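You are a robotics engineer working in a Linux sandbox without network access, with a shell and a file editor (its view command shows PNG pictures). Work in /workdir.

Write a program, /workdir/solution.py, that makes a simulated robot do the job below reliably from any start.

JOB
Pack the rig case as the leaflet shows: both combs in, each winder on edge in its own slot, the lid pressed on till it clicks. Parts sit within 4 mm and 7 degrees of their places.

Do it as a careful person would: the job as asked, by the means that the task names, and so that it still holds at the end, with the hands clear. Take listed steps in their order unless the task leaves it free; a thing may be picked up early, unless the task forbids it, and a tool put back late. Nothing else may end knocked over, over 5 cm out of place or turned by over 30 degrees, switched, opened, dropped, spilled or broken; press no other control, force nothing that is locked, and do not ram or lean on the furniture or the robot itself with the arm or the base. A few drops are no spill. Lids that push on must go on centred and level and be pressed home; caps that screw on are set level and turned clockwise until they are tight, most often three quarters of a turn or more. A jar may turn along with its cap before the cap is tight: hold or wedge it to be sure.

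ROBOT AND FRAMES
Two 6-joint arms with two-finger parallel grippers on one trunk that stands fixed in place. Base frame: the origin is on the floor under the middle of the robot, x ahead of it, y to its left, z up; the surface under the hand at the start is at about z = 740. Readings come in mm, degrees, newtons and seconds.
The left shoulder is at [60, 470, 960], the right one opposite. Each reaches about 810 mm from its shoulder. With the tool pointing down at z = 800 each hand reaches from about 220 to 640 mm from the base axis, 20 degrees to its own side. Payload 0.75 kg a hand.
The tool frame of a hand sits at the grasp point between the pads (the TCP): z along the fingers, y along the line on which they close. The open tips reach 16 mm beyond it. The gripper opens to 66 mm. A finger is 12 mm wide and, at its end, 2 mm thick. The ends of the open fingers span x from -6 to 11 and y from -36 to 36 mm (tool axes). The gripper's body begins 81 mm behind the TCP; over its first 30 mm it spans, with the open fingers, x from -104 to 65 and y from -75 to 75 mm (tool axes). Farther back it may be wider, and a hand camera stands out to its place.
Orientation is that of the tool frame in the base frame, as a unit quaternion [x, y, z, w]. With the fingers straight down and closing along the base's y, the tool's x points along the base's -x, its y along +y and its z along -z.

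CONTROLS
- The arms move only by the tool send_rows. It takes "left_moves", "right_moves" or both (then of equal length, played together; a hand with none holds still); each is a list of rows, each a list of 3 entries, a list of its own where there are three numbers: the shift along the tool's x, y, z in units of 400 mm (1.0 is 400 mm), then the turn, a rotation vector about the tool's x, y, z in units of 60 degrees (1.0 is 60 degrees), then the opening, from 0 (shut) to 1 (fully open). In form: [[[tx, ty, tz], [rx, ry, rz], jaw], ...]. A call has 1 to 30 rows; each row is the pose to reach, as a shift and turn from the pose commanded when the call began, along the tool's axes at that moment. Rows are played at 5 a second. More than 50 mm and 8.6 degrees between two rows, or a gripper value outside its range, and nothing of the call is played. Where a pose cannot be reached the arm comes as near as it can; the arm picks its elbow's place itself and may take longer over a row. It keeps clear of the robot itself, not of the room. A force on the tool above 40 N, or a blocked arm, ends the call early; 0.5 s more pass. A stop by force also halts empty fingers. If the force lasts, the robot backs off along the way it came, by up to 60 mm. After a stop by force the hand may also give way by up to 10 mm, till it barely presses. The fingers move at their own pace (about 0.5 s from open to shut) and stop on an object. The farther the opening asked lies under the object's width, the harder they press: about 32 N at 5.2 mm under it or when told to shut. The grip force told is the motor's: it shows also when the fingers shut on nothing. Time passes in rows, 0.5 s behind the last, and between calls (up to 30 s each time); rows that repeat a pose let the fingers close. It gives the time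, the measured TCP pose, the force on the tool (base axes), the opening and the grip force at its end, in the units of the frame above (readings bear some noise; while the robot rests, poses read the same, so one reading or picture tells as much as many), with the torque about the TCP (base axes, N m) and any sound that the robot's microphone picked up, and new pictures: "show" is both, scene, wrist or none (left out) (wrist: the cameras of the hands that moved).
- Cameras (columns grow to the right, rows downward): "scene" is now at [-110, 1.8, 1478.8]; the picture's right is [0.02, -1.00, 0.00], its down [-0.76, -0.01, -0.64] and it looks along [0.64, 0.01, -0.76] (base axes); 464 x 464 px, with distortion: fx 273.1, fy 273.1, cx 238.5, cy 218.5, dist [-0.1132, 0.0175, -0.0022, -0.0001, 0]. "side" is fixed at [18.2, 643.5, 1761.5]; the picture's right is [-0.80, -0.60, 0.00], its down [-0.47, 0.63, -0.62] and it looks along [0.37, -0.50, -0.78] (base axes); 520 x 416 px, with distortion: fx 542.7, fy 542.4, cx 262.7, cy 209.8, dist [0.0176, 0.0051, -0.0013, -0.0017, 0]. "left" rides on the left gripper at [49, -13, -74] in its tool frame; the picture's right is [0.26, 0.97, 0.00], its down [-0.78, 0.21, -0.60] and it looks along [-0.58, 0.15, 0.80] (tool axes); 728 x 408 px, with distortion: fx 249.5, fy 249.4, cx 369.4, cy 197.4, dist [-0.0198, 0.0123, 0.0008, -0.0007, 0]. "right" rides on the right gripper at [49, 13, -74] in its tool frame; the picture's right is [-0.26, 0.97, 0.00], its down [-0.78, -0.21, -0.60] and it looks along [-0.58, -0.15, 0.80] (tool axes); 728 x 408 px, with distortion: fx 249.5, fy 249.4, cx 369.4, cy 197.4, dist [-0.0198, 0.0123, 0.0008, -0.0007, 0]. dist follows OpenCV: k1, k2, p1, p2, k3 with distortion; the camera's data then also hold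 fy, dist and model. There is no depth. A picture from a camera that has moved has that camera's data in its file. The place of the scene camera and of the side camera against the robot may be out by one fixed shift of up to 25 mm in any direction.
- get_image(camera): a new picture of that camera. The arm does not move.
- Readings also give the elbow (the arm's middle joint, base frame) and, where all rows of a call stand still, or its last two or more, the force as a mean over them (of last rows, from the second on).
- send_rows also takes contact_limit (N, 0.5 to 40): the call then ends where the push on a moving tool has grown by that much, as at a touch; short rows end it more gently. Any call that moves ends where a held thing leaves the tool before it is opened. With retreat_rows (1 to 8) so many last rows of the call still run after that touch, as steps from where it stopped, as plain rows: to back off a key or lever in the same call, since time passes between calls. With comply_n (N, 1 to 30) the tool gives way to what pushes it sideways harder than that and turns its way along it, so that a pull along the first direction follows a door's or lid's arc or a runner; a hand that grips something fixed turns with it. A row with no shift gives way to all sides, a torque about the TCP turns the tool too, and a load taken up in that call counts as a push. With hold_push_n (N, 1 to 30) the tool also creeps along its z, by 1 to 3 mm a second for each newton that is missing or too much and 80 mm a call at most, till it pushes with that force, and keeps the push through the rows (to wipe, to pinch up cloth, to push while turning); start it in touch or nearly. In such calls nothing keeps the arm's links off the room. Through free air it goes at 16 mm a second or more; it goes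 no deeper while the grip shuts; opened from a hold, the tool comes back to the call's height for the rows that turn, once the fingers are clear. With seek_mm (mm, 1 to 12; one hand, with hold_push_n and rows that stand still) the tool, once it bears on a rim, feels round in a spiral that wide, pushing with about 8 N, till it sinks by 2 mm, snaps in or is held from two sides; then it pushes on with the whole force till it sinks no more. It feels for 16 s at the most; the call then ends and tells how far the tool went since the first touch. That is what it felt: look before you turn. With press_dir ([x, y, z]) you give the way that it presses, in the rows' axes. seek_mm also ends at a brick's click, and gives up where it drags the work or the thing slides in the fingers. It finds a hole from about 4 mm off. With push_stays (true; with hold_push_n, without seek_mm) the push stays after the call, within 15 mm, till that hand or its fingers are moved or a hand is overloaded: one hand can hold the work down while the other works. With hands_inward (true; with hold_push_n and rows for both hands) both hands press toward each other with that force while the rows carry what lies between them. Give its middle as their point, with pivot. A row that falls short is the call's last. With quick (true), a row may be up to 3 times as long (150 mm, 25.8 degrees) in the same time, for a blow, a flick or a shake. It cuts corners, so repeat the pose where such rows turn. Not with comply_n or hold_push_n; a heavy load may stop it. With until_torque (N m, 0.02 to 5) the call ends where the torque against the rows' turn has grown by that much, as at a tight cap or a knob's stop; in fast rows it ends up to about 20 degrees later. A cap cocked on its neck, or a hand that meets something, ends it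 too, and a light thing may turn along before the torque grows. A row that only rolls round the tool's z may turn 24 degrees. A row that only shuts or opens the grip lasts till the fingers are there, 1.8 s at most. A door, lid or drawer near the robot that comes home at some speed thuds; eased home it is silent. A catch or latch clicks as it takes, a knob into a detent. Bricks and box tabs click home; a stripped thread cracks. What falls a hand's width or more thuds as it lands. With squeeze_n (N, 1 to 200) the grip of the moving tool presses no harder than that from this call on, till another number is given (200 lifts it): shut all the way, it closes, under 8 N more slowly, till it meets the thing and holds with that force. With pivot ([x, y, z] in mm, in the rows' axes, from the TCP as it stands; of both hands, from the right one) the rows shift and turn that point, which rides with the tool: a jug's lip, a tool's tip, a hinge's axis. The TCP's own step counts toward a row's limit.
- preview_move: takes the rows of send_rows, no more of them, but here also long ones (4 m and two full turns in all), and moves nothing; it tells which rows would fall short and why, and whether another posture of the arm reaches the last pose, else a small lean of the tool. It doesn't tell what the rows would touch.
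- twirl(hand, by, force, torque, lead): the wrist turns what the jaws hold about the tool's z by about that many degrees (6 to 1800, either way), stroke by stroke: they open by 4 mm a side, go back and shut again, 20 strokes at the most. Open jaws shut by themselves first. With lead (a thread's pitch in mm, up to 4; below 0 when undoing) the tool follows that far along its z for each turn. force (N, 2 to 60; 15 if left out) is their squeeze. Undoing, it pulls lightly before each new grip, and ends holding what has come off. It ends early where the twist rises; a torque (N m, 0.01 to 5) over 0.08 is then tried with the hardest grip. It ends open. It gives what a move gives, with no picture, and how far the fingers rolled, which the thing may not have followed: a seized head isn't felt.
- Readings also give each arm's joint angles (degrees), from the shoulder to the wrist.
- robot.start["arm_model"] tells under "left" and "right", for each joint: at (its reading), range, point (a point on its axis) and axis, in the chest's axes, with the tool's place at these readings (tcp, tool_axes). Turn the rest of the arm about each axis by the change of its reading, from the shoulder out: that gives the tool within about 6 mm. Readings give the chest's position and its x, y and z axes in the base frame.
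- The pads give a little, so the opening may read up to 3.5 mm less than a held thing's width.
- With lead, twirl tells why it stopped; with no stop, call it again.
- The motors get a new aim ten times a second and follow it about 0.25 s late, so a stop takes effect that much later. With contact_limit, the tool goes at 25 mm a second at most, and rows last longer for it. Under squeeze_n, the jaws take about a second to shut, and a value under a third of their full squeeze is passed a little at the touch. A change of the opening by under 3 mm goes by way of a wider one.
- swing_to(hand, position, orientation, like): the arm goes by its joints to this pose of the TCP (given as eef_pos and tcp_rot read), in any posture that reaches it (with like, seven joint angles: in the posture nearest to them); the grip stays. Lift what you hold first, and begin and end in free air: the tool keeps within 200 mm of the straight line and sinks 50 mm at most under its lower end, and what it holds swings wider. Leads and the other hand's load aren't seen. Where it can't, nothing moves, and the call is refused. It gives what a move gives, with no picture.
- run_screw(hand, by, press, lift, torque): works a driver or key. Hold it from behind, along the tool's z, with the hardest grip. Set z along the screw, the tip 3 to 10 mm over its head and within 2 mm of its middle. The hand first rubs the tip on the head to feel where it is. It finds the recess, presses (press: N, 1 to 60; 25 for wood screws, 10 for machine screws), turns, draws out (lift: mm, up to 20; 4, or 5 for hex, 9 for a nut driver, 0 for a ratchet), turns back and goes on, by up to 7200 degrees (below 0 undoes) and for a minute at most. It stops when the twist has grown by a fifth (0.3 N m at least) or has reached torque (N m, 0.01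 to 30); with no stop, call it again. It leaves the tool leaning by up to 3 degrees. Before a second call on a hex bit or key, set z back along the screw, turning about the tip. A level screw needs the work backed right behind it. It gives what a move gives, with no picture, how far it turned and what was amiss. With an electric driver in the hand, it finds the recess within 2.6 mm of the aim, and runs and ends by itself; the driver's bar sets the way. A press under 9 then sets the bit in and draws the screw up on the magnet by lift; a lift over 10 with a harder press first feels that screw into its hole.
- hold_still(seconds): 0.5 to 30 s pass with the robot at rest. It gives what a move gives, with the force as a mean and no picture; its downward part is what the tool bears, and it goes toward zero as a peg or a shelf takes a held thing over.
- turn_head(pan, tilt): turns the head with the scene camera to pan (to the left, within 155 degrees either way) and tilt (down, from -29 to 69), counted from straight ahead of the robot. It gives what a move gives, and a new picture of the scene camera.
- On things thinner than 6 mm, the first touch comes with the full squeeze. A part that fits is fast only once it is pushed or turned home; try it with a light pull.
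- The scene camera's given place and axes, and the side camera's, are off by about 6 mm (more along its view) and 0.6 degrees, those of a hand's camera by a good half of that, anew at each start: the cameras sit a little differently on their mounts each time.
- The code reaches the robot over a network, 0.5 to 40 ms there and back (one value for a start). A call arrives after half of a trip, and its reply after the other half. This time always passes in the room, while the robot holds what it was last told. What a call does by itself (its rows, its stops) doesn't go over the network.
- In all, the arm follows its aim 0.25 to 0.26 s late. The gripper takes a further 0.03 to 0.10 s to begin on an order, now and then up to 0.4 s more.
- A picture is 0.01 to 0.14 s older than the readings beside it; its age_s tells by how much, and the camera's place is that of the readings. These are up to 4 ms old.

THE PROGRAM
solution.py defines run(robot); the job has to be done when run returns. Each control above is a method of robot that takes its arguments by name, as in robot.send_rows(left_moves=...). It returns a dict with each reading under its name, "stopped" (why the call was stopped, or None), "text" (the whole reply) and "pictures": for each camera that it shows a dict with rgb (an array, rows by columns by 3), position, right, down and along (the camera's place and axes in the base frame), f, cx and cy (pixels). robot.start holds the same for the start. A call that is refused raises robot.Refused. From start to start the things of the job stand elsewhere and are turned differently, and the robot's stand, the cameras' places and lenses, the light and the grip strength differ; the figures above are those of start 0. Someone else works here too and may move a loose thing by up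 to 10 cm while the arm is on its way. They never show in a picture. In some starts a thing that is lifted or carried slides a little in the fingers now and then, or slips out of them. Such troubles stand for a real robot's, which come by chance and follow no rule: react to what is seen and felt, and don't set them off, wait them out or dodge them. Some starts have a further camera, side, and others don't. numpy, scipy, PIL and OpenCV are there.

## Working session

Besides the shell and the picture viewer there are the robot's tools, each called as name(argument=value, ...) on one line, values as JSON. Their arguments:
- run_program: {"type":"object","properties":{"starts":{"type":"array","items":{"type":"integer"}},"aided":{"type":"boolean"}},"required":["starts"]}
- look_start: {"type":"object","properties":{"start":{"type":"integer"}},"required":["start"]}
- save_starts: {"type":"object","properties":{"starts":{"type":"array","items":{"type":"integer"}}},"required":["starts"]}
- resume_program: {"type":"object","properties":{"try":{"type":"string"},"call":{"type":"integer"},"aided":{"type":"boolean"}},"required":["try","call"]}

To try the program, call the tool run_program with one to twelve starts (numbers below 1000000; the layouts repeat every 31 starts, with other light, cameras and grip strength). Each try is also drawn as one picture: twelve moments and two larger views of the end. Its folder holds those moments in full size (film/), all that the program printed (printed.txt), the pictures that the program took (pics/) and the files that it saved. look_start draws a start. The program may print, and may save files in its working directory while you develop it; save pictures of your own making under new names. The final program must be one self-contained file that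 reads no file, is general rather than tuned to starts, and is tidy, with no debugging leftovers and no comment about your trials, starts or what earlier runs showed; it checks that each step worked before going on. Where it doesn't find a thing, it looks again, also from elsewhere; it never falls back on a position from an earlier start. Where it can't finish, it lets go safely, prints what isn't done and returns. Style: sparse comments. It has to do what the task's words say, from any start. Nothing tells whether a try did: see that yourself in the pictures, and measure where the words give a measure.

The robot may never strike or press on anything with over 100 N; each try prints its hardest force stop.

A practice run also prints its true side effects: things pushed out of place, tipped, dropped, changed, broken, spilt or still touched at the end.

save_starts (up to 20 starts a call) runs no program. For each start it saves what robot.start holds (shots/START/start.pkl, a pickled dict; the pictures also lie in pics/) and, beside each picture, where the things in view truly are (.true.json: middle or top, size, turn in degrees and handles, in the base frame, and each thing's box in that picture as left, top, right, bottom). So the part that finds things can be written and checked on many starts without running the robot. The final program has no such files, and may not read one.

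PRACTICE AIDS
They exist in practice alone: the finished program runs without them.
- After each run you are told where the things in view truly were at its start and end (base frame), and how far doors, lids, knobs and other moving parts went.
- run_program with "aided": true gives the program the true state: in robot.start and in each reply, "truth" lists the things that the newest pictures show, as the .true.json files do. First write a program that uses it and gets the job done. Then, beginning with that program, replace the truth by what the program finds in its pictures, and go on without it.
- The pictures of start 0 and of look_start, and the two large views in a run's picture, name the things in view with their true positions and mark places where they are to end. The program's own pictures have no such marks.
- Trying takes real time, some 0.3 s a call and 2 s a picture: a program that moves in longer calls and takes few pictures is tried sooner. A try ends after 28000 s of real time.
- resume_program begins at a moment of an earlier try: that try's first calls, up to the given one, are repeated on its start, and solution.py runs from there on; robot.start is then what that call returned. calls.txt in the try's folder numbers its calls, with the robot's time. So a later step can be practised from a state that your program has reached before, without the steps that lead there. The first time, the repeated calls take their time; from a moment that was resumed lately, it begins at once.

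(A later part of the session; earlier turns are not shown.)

```bash
cd /workdir && cat src/i_pack.py src/j_run.py rec.py ed.py; ls
```

```text
# ---------------------------------------------------------------- picking and placing

def approach(cell, thing, giver):
    """Brings a hand over the part and looks, until the part is seen to lie as planned."""
    for round_ in range(4):
        plan, before = plan_move(cell, thing, giver), thing.pose
        normal = (thing.pose @ turn(EX, 90 * plan.face))[:3, 2]
        plan.arm.jaw = 2 * girth(thing, plan.face)[0] + 30 if giver else WIDE
        cell.transit(plan.arm, shifted(thing.pose @ plan.grasp, HOVER * normal))
        view = cell.look(plan.arm)
        if not cell.follow(view, thing, spread([4, 4, 2], [2.5, 2.5, 4])):
            thing.pose = thing.pose if giver else None
            raise Setback('not where it was')
        if not (round_ or giver) and strike_missing(cell, Chart(view), thing):
            take_stock(cell)
        elif max(apart(before, thing.pose)) < 6:
            return plan
    raise Setback('does not lie still')


def pick(cell, thing, giver=None):
    """Takes the part from where it lies, or from the other hand."""
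    plan = approach(cell, thing, giver)
    arm, width, terrain = plan.arm, 2 * girth(thing, plan.face)[0], cell.terrain(thing)
    normal, tool = (thing.pose @ turn(EX, 90 * plan.face))[:3, 2], thing.pose @ plan.grasp
    arm.jaw = plan.span + min((16, 13, 10, 7), key=lambda room: terrain.crowding(tool, plan.span + room) - room / 4)
    cell.glide(arm, shifted(tool, 20 * normal), pace=.2)
    for step, height in enumerate((12, 4, 0, 0)):
        if step == 2 and not cell.follow(cell.look(arm), thing, spread(1.5, 2)):
            raise Setback('not seen between the fingers')
        pad = apply(arm.tool, PAD)
        miss = apply(thing.pose @ plan.grasp, PAD) + height * normal - pad
        if norm(miss) > 1.2:
            cell.nudge(arm, miss, pad)
    note('grasp', thing, arm.tool @ inv(plan.grasp))
    cell.set_jaw(arm, 0)
    if not width - 5 < arm.width < plan.span + 4:
        raise Setback('the fingers missed it')
    arm.load, arm.grip = thing, inv(plan.held)
    if giver:
        giver.load = None
        cell.set_jaw(giver, giver.width + 12)
        cell.withdraw(giver, 55)
        cell.park(giver)
    else:
        cell.glide(arm, shifted(arm.tool, (52 - apply(thing.pose, thing.hull)[:, 2].min()) * EZ), pace=.3)
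    cell.follow_load(arm, cell.look(arm))
    return plan


def observe(cell, arm, homing):
    """Corrects the load's pose and, on its way home, that of the case and of the comb that takes it."""
    view, base = cell.look(arm), arm.load.base
    if homing:
        combs = [(comb, inv(cell.case.pose) @ comb.pose) for comb in cell.combs if comb.packed]
        cell.follow(view, cell.case, spread([.8, .8, .1], [.05, .05, .3]))
        for comb, seat in combs:
            comb.pose = cell.case.pose @ seat
        if base is not cell.case:
            cell.follow(view, base, spread([.4, .4, .1], [.05, .05, .2]))
        cell.follow_load(arm, view)


def lower(cell, arm, goal, rims):
    """Brings the load over the pose goal() and feels it down past rims at these heights; tells if it got past."""
    thing, top, bottom = arm.load, max(rims, default=0), min(rims, default=0)

    def miss():
        return apply(goal() @ inv(thing.pose), thing.foot) - thing.foot

    observe(cell, arm, rims)
    for height in (16, 11, 7):
        cell.glide(arm, shifted(goal(), (top + height) * EZ) @ inv(arm.grip), pace=.2)
        note('aligned', thing, goal())
        if not rims or abs(gap(thing.pose, goal())[5]) < (1 if thing.winder else .3) * DEG:
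            break
    observe(cell, arm, rims)
    held_up = wiggles = 0
    for _ in range(36):
        offset = miss()
        height = -offset[2]
        blocked = held_up > 3 and arm.force[2] > 3 or held_up > 10
        note('p %.1f f %.1f w %d' % (held_up, arm.force[2], wiggles), thing, goal())
        if height < .8 or blocked and (wiggles == 3 or not rims or height < (7 if thing.winder else 3)):
            break
        if blocked:
            wiggles, step = wiggles + 1, 1
            cell.wiggle(arm, 1.5 + 1.5 * wiggles, step)
            observe(cell, arm, rims)
        else:
            wary = norm(offset[:2] * [1, .5 if thing.winder else 1]) > .5 and any(0 < height - rim < 5 for rim in rims)
            step = 1.5 if wary else min(3.5 if height > bottom - 2 else 5, height + .5)
            gain = np.interp(norm(offset[:2]), (1, 4), (.55, .8))
            cell.nudge(arm, np.r_[np.clip(gain * offset[:2], -3, 3), -step], thing.foot)
        held_up = max(.85 * held_up + step - (height + miss()[2]), 0)
    return not rims or -miss()[2] < bottom - 2.5


def place(cell, arm, goal, homing):
    """Sets the load down at a pose, lets go, and looks where it came to lie."""
    thing = arm.load
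    base = thing.base if homing else cell.case
    seat = inv(base.pose) @ goal
    cell.transit(arm, shifted(goal, 50 * EZ) @ inv(arm.grip))
    for _ in range(2):
        if lower(cell, arm, lambda: base.pose @ seat, RIMS[thing.kind] if homing else ()):
            break
        cell.glide(arm, shifted(goal, 45 * EZ) @ inv(arm.grip))
    else:
        raise Setback('does not go in')
    let_go(cell, arm)
    if not cell.follow(cell.look(arm), thing, spread([2, 2, 3], 3)):
        thing.pose = None
        raise Setback('not where it was set down')
    note('released', thing, goal)


def let_go(cell, arm):
    arm.load = None
    if not arm.jaw:
        cell.set_jaw(arm, arm.width + 10)
    cell.withdraw(arm)
    arm.jaw = WIDE


def pack(cell, thing):
    """Brings a part to its place, by way of the other hand or the board where one grasp will not do."""
    for _ in range(4):
        plan = pick(cell, thing)
        if plan.purpose == 'pass':
            cell.transit(plan.arm, plan.goal @ inv(plan.arm.grip))
            cell.follow_load(plan.arm, cell.look(plan.arm))
            plan = pick(cell, thing, plan.arm)
        place(cell, plan.arm, plan.goal, plan.purpose == 'home')
        if plan.purpose == 'home':
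            break
    if not thing.check_seat():
        raise Setback('does not sit right')


def recover(cell):
    """Takes the hands clear of the work, setting down on the board what they hold."""
    for arm in sorted(set(cell.arms) - cell.parked, key=lambda arm: bool(arm.load)):
        with contextlib.suppress(Setback):
            if arm.load:
                cell.withdraw(arm, 30)
                place(cell, arm, plan_aside(cell, arm), False)
                continue
        with contextlib.suppress(Setback):
            let_go(cell, arm)


def press_lid(cell):
    """Presses beside the handle with shut fingers until the lid clicks."""
    spot = cell.lid.pose[:3, 3] + [-22, 0, -1.5]
    arm, tool = plan_press(cell, spot)
    cell.transit(arm, shifted(tool, 45 * EZ))
    cell.set_jaw(arm, 0)
    cell.glide(arm, shifted(tool, 14 * EZ), pace=.2)
    for _ in range(25):
        cell.shift(arm, np.outer([2, 4], -EZ))
        note('press %.1f %s' % (arm.force[2], np.round(apply(arm.tool, TIP) - spot, 1)))
        if arm.force[2] > (20 if cell.clicked else 33):
            break
    cell.withdraw(arm, 55)
    if not cell.clicked:
        raise Setback('no click')


# ---------------------------------------------------------------- the job

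TRIES = 8
SURVEY = [(0, 70), (-140, 110), (-110, 290), (100, 290), (120, 110)]


def calibrate(cell, arm):
    """Looks over this arm's half of the board until it is known where its hand truly is; gives the charts."""
    for distance in (250, 220, 290):
        views = [cell.inspect(np.array([x, y * arm.side, 0.]), distance, [arm]) for x, y in SURVEY]
        if all(view.located for view in views[-3:]) and arm.mount_share > .75:
            arm.calibrated = True
            return [Chart(view) for view in views if view.located]
        arm.forget()
    raise Setback(f'the {arm.name} hand cannot make out the board')


def give_seats(cell, order):
    for comb, (kind, y) in zip(cell.combs, BAY.items()):
        comb.base, comb.seat = cell.case, pose((0, y, CASE_FLOOR + comb.half[2]))
        for winder in cell.winders:
            if winder.kind == kind:
                x, z = (order[kind].index(winder.colour) - 2) * SLOT_PITCH, COMB_BASE - comb.half[2] + winder.half[2]
                winder.base, winder.seat = comb, pose((x, 0, z)) @ turn(EZ, 90)
    cell.lid.base, cell.lid.seat = cell.case, pose((CASE_FLANGE + cell.lid.half[2]) * EZ) @ turn(EZ, 90)


def prepare(cell):
    for arm in cell.arms:
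        cell.swing(arm, cell.PARK)
        cell.parked.add(arm)
    chart, stand = overview(cell)
    sheet, charts = find_leaflet(cell, chart), [chart]
    for arm in cell.arms:
        arm.stand = stand
        charts += calibrate(cell, arm)
    give_seats(cell, read_leaflet(cell, *sheet))
    take_stock(cell, charts)
    if all(comb.pose is not None for comb in cell.combs):
        cell.combs[0].pose, cell.combs[1].pose = sorted((comb.pose for comb in cell.combs), key=lambda T: -T[1, 3])


def next_part(cell, tries):
    """The leaflet's order; within a step the far slots come first, as the hand leans over the near ones."""
    steps = ['comb', *BAY, 'lid']
    return min((thing for thing in cell.things if not thing.packed), default=cell.lid,
               key=lambda thing: (steps.index(thing.kind), tries[thing] // 3, -thing.seat[0, 3]))


def work(cell):
    tries, checked = collections.Counter(), False
    while not (cell.clicked and cell.lid.packed):
        thing = next_part(cell, tries)
        tries[thing] += 1
        if tries[thing] > TRIES:
            raise Setback(f'gave up on the {thing.name}')
        try:
            if any(part.pose is None for part in cell.things):
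                take_stock(cell)
            if thing.pose is None:
                raise Setback('not found')
            if thing is not cell.lid:
                checked = False
                pack(cell, thing)
                continue
            checked = checked or audit(cell, cell.combs + cell.winders)
            if checked:
                close_case(cell)
        except Setback as trouble:
            print(f'{thing.name}: {trouble}')
            recover(cell)


def close_case(cell):
    if not cell.lid.check_seat():
        cell.clicked = False
        pack(cell, cell.lid)
    press_lid(cell)
    audit(cell, [cell.lid])


def run(robot):
    cell = Cell(robot)
    try:
        prepare(cell)
        work(cell)
    except Setback as trouble:
        left_out = ', '.join(thing.name for thing in cell.things if not thing.packed)
        print(f'Stopped: {trouble}. Not in place: {left_out or "nothing"}. The lid is not pressed home.')
    else:
        print('The case is packed and its lid has clicked.')
    for arm in cell.arms:
        with contextlib.suppress(Setback):
            cell.park(arm)


import os, pickle, time, traceback
_F=[None]
def log(*a):
    if _F[0] is None: _F[0]=open(os.environ.get('LOGF','log.txt'),'w')
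    with np.printoptions(precision=1,suppress=True,linewidth=200):
        print('[%d %.0fs]'%(Rec.n,Rec.t),*[round(float(x),2) if isinstance(x,(float,np.floating)) else ' '.join(str(x).split()).replace('[ ','[') for x in a],file=_F[0],flush=True)
class Rec:
    n=0;t=0;truth=[];all={};origin=None
    def __init__(s,robot):
        s.r=robot;s.start=robot.start;s.Refused=robot.Refused;s.f=None if type(robot).__name__=='Replay' else open('rec.pkl','wb');s.put('start',{},s.start)
    def put(s,name,kw,r):
        if isinstance(r,dict):
            Rec.t=r.get('t',Rec.t)
            if r.get('pictures'):
                Rec.truth=[t for t in r.get('truth',[]) if 'yaw' in t]
                for t in Rec.truth:
                    if t['name']=='case kit board' and Rec.origin is None: Rec.origin=np.array(t['centre'])+[25,0,2]
                    Rec.all[t['name']+(str(np.round(np.array(t['centre'])/20)) if 'comb' in t['name'] else '')]=t
            r={**r,'pictures':{c:{k:v for k,v in p.items() if k!='rgb'} for c,p in r.get('pictures',{}).items()}}
        if s.f: pickle.dump((name,kw,r),s.f);s.f.flush()
    def __getattr__(s,name):
        def call(**kw):
            Rec.n+=1
            try: r=getattr(s.r,name)(**kw)
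            except s.Refused as e:
                s.put(name,kw,str(e)); log('REFUSED',name,e); raise
            s.put(name,kw,r)
            if r.get('stopped'): log('STOPPED',r['stopped'])
            for k in r:
                if not k.startswith(('left','right','chest','head')) and k not in ('stopped','text','t','truth','pictures','taken'): log('EXTRA',k,r[k])
            return r
        return call
def true_near(thing):
    c=[t for t in Rec.truth if thing.name in t['name']]
    if not c or thing.pose is None or Rec.origin is None: return ''
    t=min(c,key=lambda t:norm(np.array(t['centre'])-Rec.origin-thing.pose[:3,3]))
    yaw=np.arctan2(thing.pose[1,0],thing.pose[0,0])/DEG-t['yaw']-90*(thing.kind=='comb')
    return 'est-true %s yaw %.1f tilt %.1f/%d'%(np.round(thing.pose[:3,3]+Rec.origin-t['centre'],1),(yaw+90)%180-90,np.arccos(np.clip(thing.pose[2,2],-1,1))/DEG,t['tilt'])
def tw(t): return np.r_[t[:3],t[3:]/DEG]
def note(tag,thing=None,goal=None): log('   ',tag,*(['off',tw(gap(goal,thing.pose))] if thing else []))
_print=print
def print(*a,**k):
    _print(*a,**k)
    if 'file' not in k: log('SAY',*a)
def _wrap(owner,name,after):
    f=getattr(owner,name) if not isinstance(owner,dict) else owner[name]
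    def g(*a,**k):
        t=time.process_time(); r=f(*a,**k); _T[name]=_T.get(name,0)+time.process_time()-t; after(r,*a,**k); return r
    if isinstance(owner,dict): owner[name]=g
    else: setattr(owner,name,g)
_T={}
def _keep(r,v,*a,**k): v.last=r; v.fits=getattr(v,'fits',[])+[r]
_wrap(View,'locate',_keep); _wrap(View,'track',_keep)
def _look(v,cell,arm,**k): v.n=Rec.n; log('  look',arm.name,'' if v.located else 'UNLOCATED','' if arm.calibrated else 'mount %.2f'%arm.mount_share,'n',v.last.matched,'share',v.last.share,'corr',tw(gap(v.last.motion@v.last.pose,v.last.pose)),'w',arm.width); HOOK('look',v,cell,arm)
_wrap(Cell,'look',_look)
def _follow(r,cell,v,thing,*a,**k): log('    follow',thing.name,r,v.last.matched,v.last.share,'moved',tw(gap(inv(v.last.motion)@v.last.pose,v.last.pose)),true_near(thing)); HOOK('follow',v,cell,thing)
_wrap(Cell,'follow',_follow)
def _move(r,cell,arm,postures,*a,**k): norm(gap(arm.tool_at(postures[-1]),arm.tool)[:3])>7 and log('      move',arm.name,'err',tw(gap(arm.tool_at(postures[-1]),arm.tool)),'dq*10',(arm.q-postures[-1])/DEG*10,'q',np.round(arm.q/DEG))
_wrap(Cell,'move',_move)
def _plan(p,cell,thing,giver=None):
    U=turn(EX,-90*p.face)
    log('PLAN',thing.name,'at',thing.pose[:3,3],p.arm.name,p.purpose,'cost',p.cost,'face',p.face,'pad',apply(U@p.held,PAD),'pitch',np.arcsin((U@p.held)[2,0])/DEG,'skew',gap(U@p.held,U@p.grasp)[3:]/DEG,'goal',p.goal[:3,3],'lean',np.arccos(min(1,abs(p.goal[2,2])))/DEG)
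_wrap(globals(),'plan_move',_plan)
def HOOK(*a): pass
cv2.setNumThreads(1)
_run=run
def run(robot):
    try: _run(Rec(robot))
    except Exception:
        log(traceback.format_exc()); print('CRASH',traceback.format_exc()[-300:])
    log('cpu',time.process_time(),{k:round(v,1) for k,v in _T.items()})
def sub(f,*pairs):
    f='/workdir/'+(f if '.' in f else 'src/'+f+'.py'); s=open(f).read()
    for a,b in zip(pairs[::2],pairs[1::2]):
        assert s.count(a)==1,(f,s.count(a),a); s=s.replace(a,b)
    open(f,'w').write(s)
def block(f,start,end,new):
    f='/workdir/'+(f if '.' in f else 'src/'+f+'.py'); s=open(f).read()
    assert s.count(start)==1,(f,s.count(start),start); i=s.index(start); j=s.index(end,i+1) if end else len(s)
    open(f,'w').write(s[:i]+new+s[j:])
G.json
__pycache__
aid.py
bun.py
bun2.py
dev.py
ds
dsl.py
ed.py
exp.py
fing.py
fitlid.py
fr.py
fr2.py
kerr.pkl
kerr.py
kerr2.py
lag.pkl
lagdata.py
lagfit.py
mk.sh
mkds.py
mkfol.py
mklid.py
pic.py
pics
plantest.py
probe_lib.py
rec.py
replay.py
runs
see.py
shots
solution.py
src
src_old
start0
tab.py
tab.txt
tb.py
tf.py
tfol.py
tfol2.py
tl.py
tl2.py
tleaf.py
tlid.py
tmap.py
v
```

```bash
cd /workdir && for f in pic.py see.py replay.py fr.py plantest.py dsl.py tf.py mkfol.py tfol.py tfol2.py mkds.py; do echo "=== $f"; cat $f; done; ls runs ds; df -h . | tail -1
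```

```text
=== pic.py
# pic.py run calls : raw pictures
import sys
from replay import *
import numpy as np
d=glob.glob('runs/'+sys.argv[1])[0]; L=records(d); nums=sorted({int(os.path.basename(f).split('_')[0]) for f in glob.glob(d+'/pics/*.png')})
M=dict(zip([i for i,(n,k,r) in enumerate(L) if isinstance(r,dict) and r['pictures']],nums)); ims=[]
for n in eval(sys.argv[2]):
    im=cv2.imread(glob.glob('%s/pics/%03d_*.png'%(d,M[n]))[0])
    im=np.ascontiguousarray(im[::-1,::-1]) if im.shape[1]==728 else cv2.resize(im[90:350],(728,408))
    im=(255*(im/255.)**.8).astype(np.uint8); cv2.putText(im,str(n),(5,20),0,.7,(0,255,0),2); ims.append(im)
while len(ims)>1 and len(ims)%2: ims.append(ims[0]*0)
cv2.imwrite('v/a.png',np.vstack([np.hstack(ims[i:i+2]) for i in range(0,len(ims),2)]))
=== see.py
# see.py run_dir calls [solution] [mode] : draws fits at those calls
import sys
from replay import *
import numpy as np, dev
d=glob.glob('runs/'+sys.argv[1])[0]; want=eval(sys.argv[2]); sol=sys.argv[3] if len(sys.argv)>3 and sys.argv[3]!='-' else d+'/solution.py'
zoom=len(sys.argv)>4
G=load(sol); V={}
def hook(kind,v,cell,x):
    if getattr(v,'n',None) in want:
        V.setdefault(v.n,[v,[]]); f=v.last
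        if hasattr(f,'edges'):
            e=v.edges([x.body] if kind=='follow' and x.pose is not None else [cell.board,cell.case.body],cell.bodies(x) if kind=='follow' else cell.bodies()[2:],5)
            V[v.n][1].append((e.points,(255,255,0) if kind=='look' else (0,255,255)))
G['HOOK']=hook
replay(G,d,max(want))
ims=[]
for n in want:
    v,e=V[n]
    im=dev.draw(v,e,2)[300:816,364:1092].copy() if zoom else dev.draw(v,e,1)
    cv2.putText(im,str(n),(5,20),0,.7,(0,255,0),2); ims.append(im)
dev.grid(ims,min(2,len(ims)),'v/a.png')
=== replay.py
import os,sys,pickle,glob
os.environ['LOGF']=os.environ.get('LOGF','/tmp/replay.log')
import cv2
class Done(BaseException): pass
def records(d):
    f=open(d+'/rec.pkl','rb'); out=[]
    while True:
        try: out.append(pickle.load(f))
        except Exception: return out
def with_rgb(d,n,r):
    r=dict(r); r['pictures']={c:{**p,'rgb':cv2.imread('%s/pics/%03d_%s.png'%(d,n,c))[...,::-1]} for c,p in r['pictures'].items()}
    return r
class Replay:
    class Refused(Exception): pass
    def __init__(s,d,until=10**9):
        s.d=d; s.L=records(d)[:until+1]; s.n=0; s.start=with_rgb(d,0,s.L[0][2]); s.nums=sorted({int(os.path.basename(f).split('_')[0]) for f in glob.glob(d+'/pics/*.png')})[1:]
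    def __getattr__(s,name):
        def call(**kw):
            s.n+=1
            if s.n>=len(s.L): raise Done()
            nm,k,r=s.L[s.n]
            if nm!=name or set(k)!=set(kw): print('DIVERGED at',s.n,nm,list(k),name,list(kw)); raise Done()
            if isinstance(r,str): raise s.Refused(r)
            return with_rgb(s.d,s.nums.pop(0),r) if r['pictures'] else r
        return call
def load(path):
    G={'__name__':'sol'}; exec(compile(open(path).read(),path,'exec'),G); return G
def replay(G,d,until=10**9):
    try: G['run'](Replay(d,until))
    except Done: pass
=== fr.py
import sys
from replay import *
import numpy as np
np.set_printoptions(precision=2,suppress=True,linewidth=170,floatmode='fixed',sign=' ')
d=glob.glob('runs/'+sys.argv[1])[0]; G=load(d+'/solution.py'); D=np.pi/180
play=G['Cell'].play; rows=[]
def p(cell,arm,aims,**k):
    q0=arm.q.copy(); a0=arm.aim.copy(); r=play(cell,arm,aims,**k); rows.append((G['Rec'].n,arm.name[0],len(aims),(arm.aim-a0)/D,(arm.q-q0)/D,(arm.q-arm.aim)/D,arm.force)); return r
G['Cell'].play=p
replay(G,d)
a,b=eval(sys.argv[2])
for r in rows:
    if a<=r[0]<=b: print('%3d %s %2d'%r[:3],'da',r[3],'dq',r[4],'lag',r[5],np.round(r[6]).astype(int))
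=== plantest.py
import os,sys,pickle,json,glob
os.environ['LOGF']='/dev/stdout'
exec(open('/workdir/solution.py').read())
exec(open('/workdir/aid.py').read())
class R: pass
for s in eval(sys.argv[1]):
    r=R(); r.start=pickle.load(open(f'shots/{s}/start.pkl','rb'))
    Rec.all={}
    for f in glob.glob(f'shots/{s}/pics/*.true.json'):
        for t in json.load(open(f))['things']:
            if 'size' in t: Rec.all[t['name']+(str(t['centre']) if 'comb' in t['name'] else '')]=t
    Rec.origin=np.array(Rec.all['rig case']['centre'])-[0,0,12]
    cell=Cell(r)
    for arm in cell.arms: arm.stand=pose(-Rec.origin)
    try: find_things(cell,None)
    except Exception as e: _print(s,'skip',repr(e)); continue
    give_seats(cell,{'long': ['red', 'yellow', 'blue', 'orange', 'green'], 'short': ['blue', 'green', 'orange', 'red', 'yellow']})
    cell.combs[0].pose, cell.combs[1].pose = sorted((comb.pose for comb in cell.combs), key=lambda T: -T[1, 3])
    _print('==',s,Rec.origin,flush=True)
    for _ in range(13):
        t=next_part(cell,collections.Counter())
        giver=None
        for k in range(4):
            try: p=plan_move(cell,t,giver)
            except Setback as e: _print('FAIL',t.name,t.pose[:3,3],t.pose[:3,0],e,flush=True); break
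            t.pose=p.goal
            if giver: giver.load=None
            giver=None
            if p.purpose=='home': break
            if p.purpose=='pass':
                giver=p.arm; giver.q=giver.joints(p.goal@p.held); giver.width=28; giver.load=t
        t.pose=t.home; t.packed=True
    a,T=plan_press(cell,t.pose[:3,3]+[-22,0,-1.5]); _print('PRESS',a.name,np.round(a.joints(T)/DEG),T[2,:3].round(2),flush=True)
=== dsl.py
import sys; sys.path.insert(0,"/workdir")
import sys,pickle,glob,time,cv2
import numpy as np, dev
exec(''.join(open(f).read() for f in sorted(glob.glob('/workdir/src/[a-g]*.py'))))
B=[(board_shape(),np.eye(4)),(case_shape(),np.eye(4))]
def loadds(n):
    P,T=pickle.load(open(f'/workdir/ds/{n}.pkl','rb')); V=[View(p) for p in P]
    for v,p in zip(V,P): v.clear=p['clear']
    return V,T
def mkthings(): return [Thing('comb','comb') for _ in BAY]+[Thing(k,c) for k in BAY for c in COLOURS]+[Thing('lid','blue')]
def truethings(T):
    th=mkthings(); pool=list(T)
    for x in th:
        c=[t for t in pool if x.name in t['name']]
        if not c: continue
        t=c[0]; pool=[p for p in pool if p is not t]; x.t=t
        x.pose=pose(t['centre'])@turn(EZ,t['yaw']+90*(x.kind=='comb'))@turn(EX,t['tilt'] if t['tilt']>25 else 0)
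    return [x for x in th if x.pose is not None]
=== tf.py
exec(open('/workdir/dsl.py').read())
S=[]
def note(s): S.append(s.split()[-1])
class FC(Cell):
    def __init__(s):
        s.board,s.case=B[0],Thing('case','case'); s.case.pose=np.eye(4); s.things=mkthings(); s.lid=s.things[-1]; s.arms=[]
    def inspect(s,p,*a): raise Setback()
def err(x,T):
    t=x.t; yaw=np.arctan2(T[1,0],T[0,0])/DEG-t['yaw']-90*(x.kind=='comb'); tilt=np.arccos(np.clip(abs(T[2,2]) if x.winder else T[2,2],-1,1))/DEG
    return norm(T[:3,3]-t['centre']),abs((yaw+90)%180-90),abs(tilt-min(t['tilt'],180-t['tilt']))
ORD={'long': ['red', 'yellow', 'blue', 'orange', 'green'], 'short': ['blue', 'green', 'orange', 'red', 'yellow']}
if __name__=='__main__':
  for n in sys.argv[1:]:
    V,T=loadds(n); V[0].reach,V[0].spacing=2000,1.7; th=truethings(T); t0=time.time(); C=[Chart(v) for v in V]; c=FC()
    try: sh,P=find_leaflet(c,C[0]); o=read_leaflet(V[0],P); print('==',n,P[:3,3].round(),(rotvec(c.leaflet[1])[2]/DEG).round(),o and o==ORD,end='\n' if n[0]=='r' else ' ')
    except Setback as e: print('==',n,e)
    if n[0]=='s': continue
    for x in sorted(c.things,key=lambda t:-t.half[0]):
        S.clear(); search(c,C,x)
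        print('  %s %s %s;'%(x.name.replace(' winder',''),S[:2],x.pose is not None and '%.1f %.1f %.1f'%min(err(y,x.pose) for y in th if y.name==x.name)),end='')
    print('%.1fs'%(time.time()-t0))
=== mkfol.py
import sys,pickle
from replay import *
import numpy as np
out=[]
def pk(v): return dict(rgb=v.rgb.astype(np.uint8),f=v.focal[0],fy=v.focal[1],cx=v.centre[0],cy=v.centre[1],dist=v.dist,position=v.pose[:3,3],right=v.pose[:3,0],down=v.pose[:3,1],along=v.pose[:3,2],clear=v.clear)
for d in sys.argv[1:]:
    G=load(d+'/solution.py'); last=[None]
    def hook(kind,v,cell,x):
        if kind=='look': last[0]=(v,x)
        elif x in cell.things:
            v0,arm=last[0]
            out.append((d[5:],v0.n,pk(v0),cell.things.index(x),[q.pose for q in cell.things],arm.tool,arm.load is x,v.last.matched,v.last.share,[(t['name'],np.array(t['centre'])-G['Rec'].origin) for t in G['Rec'].truth]))
    G['HOOK']=hook; replay(G,d)
pickle.dump(out,open('ds/follow.pkl','wb'))
=== tfol.py
exec(open('/workdir/tf.py').read().split("if __name__")[0])
tr=View.track; FF=[]
def t2(v,*a,**k): FF.append(tr(v,*a,**k)); return FF[-1]
View.track=t2
class A: pass
for d,n,p,i,poses,tool,held,m,sh,truth in pickle.load(open('ds/follow.pkl','rb')):
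    v=View(p); c=FC(); [v.hide(apply(tool,h)) for h in finger_hulls(29 if i<2 else 8.8)]; v.clear=v.clear if held else p['clear']
    for t,P in zip(c.things,poses): t.pose=P
    x=c.things[i]; P=x.pose; FF.clear()
    if x.kind=='lid': continue
    sl=v.slide(x,P,c.bodies(x)) if x.winder else ([0],0)
    if held:
        a=A(); a.tool=tool; a.load=x; x.pose=nudged(P,twice(tool)@np.r_[2,0,-1,0,.04,0])
        try: c.follow_load(a,v); ok=True
        except Setback: ok=False
    else: ok=c.follow(v,x,spread(2,2))
    e=lambda T:min([T[:3,3]-q for nm,q in truth if x.name in nm] or [np.zeros(3)],key=norm).round(1)
    if held or not ok or sl[1]>4 or abs(sl[0][0])>1: print(d[-2:],n,x.name[:9],held,ok,'%d %.2f -> %d %.2f'%(m,sh,FF[-1].matched,FF[-1].share),e(P),e(x.pose),'rot %.1f'%apart(P,x.pose)[1],'slide',sl[0][0],sl[1])
=== tfol2.py
exec(open('/workdir/tf.py').read().split("if __name")[0])
ims={}
for d,n,p,i,poses,tool,held,m,sh,truth in pickle.load(open('ds/follow.pkl','rb')):
    if d[-2:]+':%d'%n not in sys.argv[1:]: continue
    v=View(p); c=FC(); [v.hide(apply(tool,h)) for h in finger_hulls(29 if i<2 else 8.8)]; v.clear=v.clear if held else p['clear']
    for t,P in zip(c.things,poses): t.pose=P
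    x=c.things[i]; f=v.track(x.body,c.bodies(x),spread(1,1)); e=f.edges
    ims[d,n]=dev.draw(v,[(e.points[f.good],(0,255,0)),(e.points[~f.good],(255,0,0))],2,.7)[:,480:1000]
dev.grid(ims.values(),len(ims),'v/a.png')
=== mkds.py
# builds ds/*.pkl : located views (picture, pose, clear) + truth
import sys,pickle,glob,time
from replay import *
import numpy as np, dev
G0={}; exec(''.join(open(f).read() for f in sorted(glob.glob('src/[a-g]*.py'))),G0); globals().update(G0)
B=[(board_shape(),np.eye(4)),(case_shape(),np.eye(4))]
os.makedirs('ds',exist_ok=True)
def scene(p):
    v=View(p); m,T=sight_board(v,B); v.pose=inv(T)@v.pose
    L=lever(v.pose[:3,3]); v.pose=v.locate(B,[],L@spread([8,8,12],[1,1,1.5])@L.T,reach=2000.,spacing=3.).pose
    return v
def pk(v): return dict(rgb=v.rgb.astype(np.uint8),f=v.focal[0],fy=v.focal[1],cx=v.centre[0],cy=v.centre[1],dist=v.dist,position=v.pose[:3,3],right=v.pose[:3,0],down=v.pose[:3,1],along=v.pose[:3,2],clear=v.clear)
def tr(s):
    T=dev.truth(s%31); o=np.array([t for t in T if t['name']=='rig case'][0]['centre'])-[0,0,12]
    return [dict(name=t['name'],centre=np.array(t['centre'])-o,yaw=t['yaw'],tilt=t['tilt'],size=t['size']) for t in T]
for d in sorted(glob.glob('runs/00[89]*')):
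    if d.endswith('008_start7'): continue
    L=records(d); r=[r for n,k,r in L if n=='get_image'][0]; V=[scene(with_rgb(d,3,r)['pictures']['scene'])]
    G=load(d+'/solution.py'); G['HOOK']=lambda k,v,*a: k=='look' and V.append(v)
    replay(G,d,22); s=int(d.split('start')[1])
    pickle.dump(([pk(v) for v in V],tr(s)),open(f'ds/r{s}.pkl','wb'))
for s in range(34):
    v=scene(pickle.load(open(f'shots/{s}/start.pkl','rb'))['pictures']['scene'])
    pickle.dump(([pk(v)],tr(s)),open(f'ds/s{s}.pkl','wb'))
ds:
follow.pkl
lid.pkl
r19.pkl
r22.pkl
r30.pkl
r7.pkl
s0.pkl
s1.pkl
s10.pkl
s11.pkl
s12.pkl
s13.pkl
s14.pkl
s15.pkl
s16.pkl
s17.pkl
s18.pkl
s19.pkl
s2.pkl
s20.pkl
s21.pkl
s22.pkl
s23.pkl
s24.pkl
s25.pkl
s26.pkl
s27.pkl
s28.pkl
s29.pkl
s3.pkl
s30.pkl
s31.pkl
s32.pkl
s33.pkl
s4.pkl
s5.pkl
s6.pkl
s7.pkl
s8.pkl
s9.pkl

runs:
002_start1
004_start1
005_start5
006_start0
006_start16
006_start29
007_start0
007_start16
008_start19
008_start7
009_start22
009_start30
009_start7
010_start7
011_start1
011_start12
011_start20
011_start9
/dev/vda        252G  2.5G   79G   3% /
```

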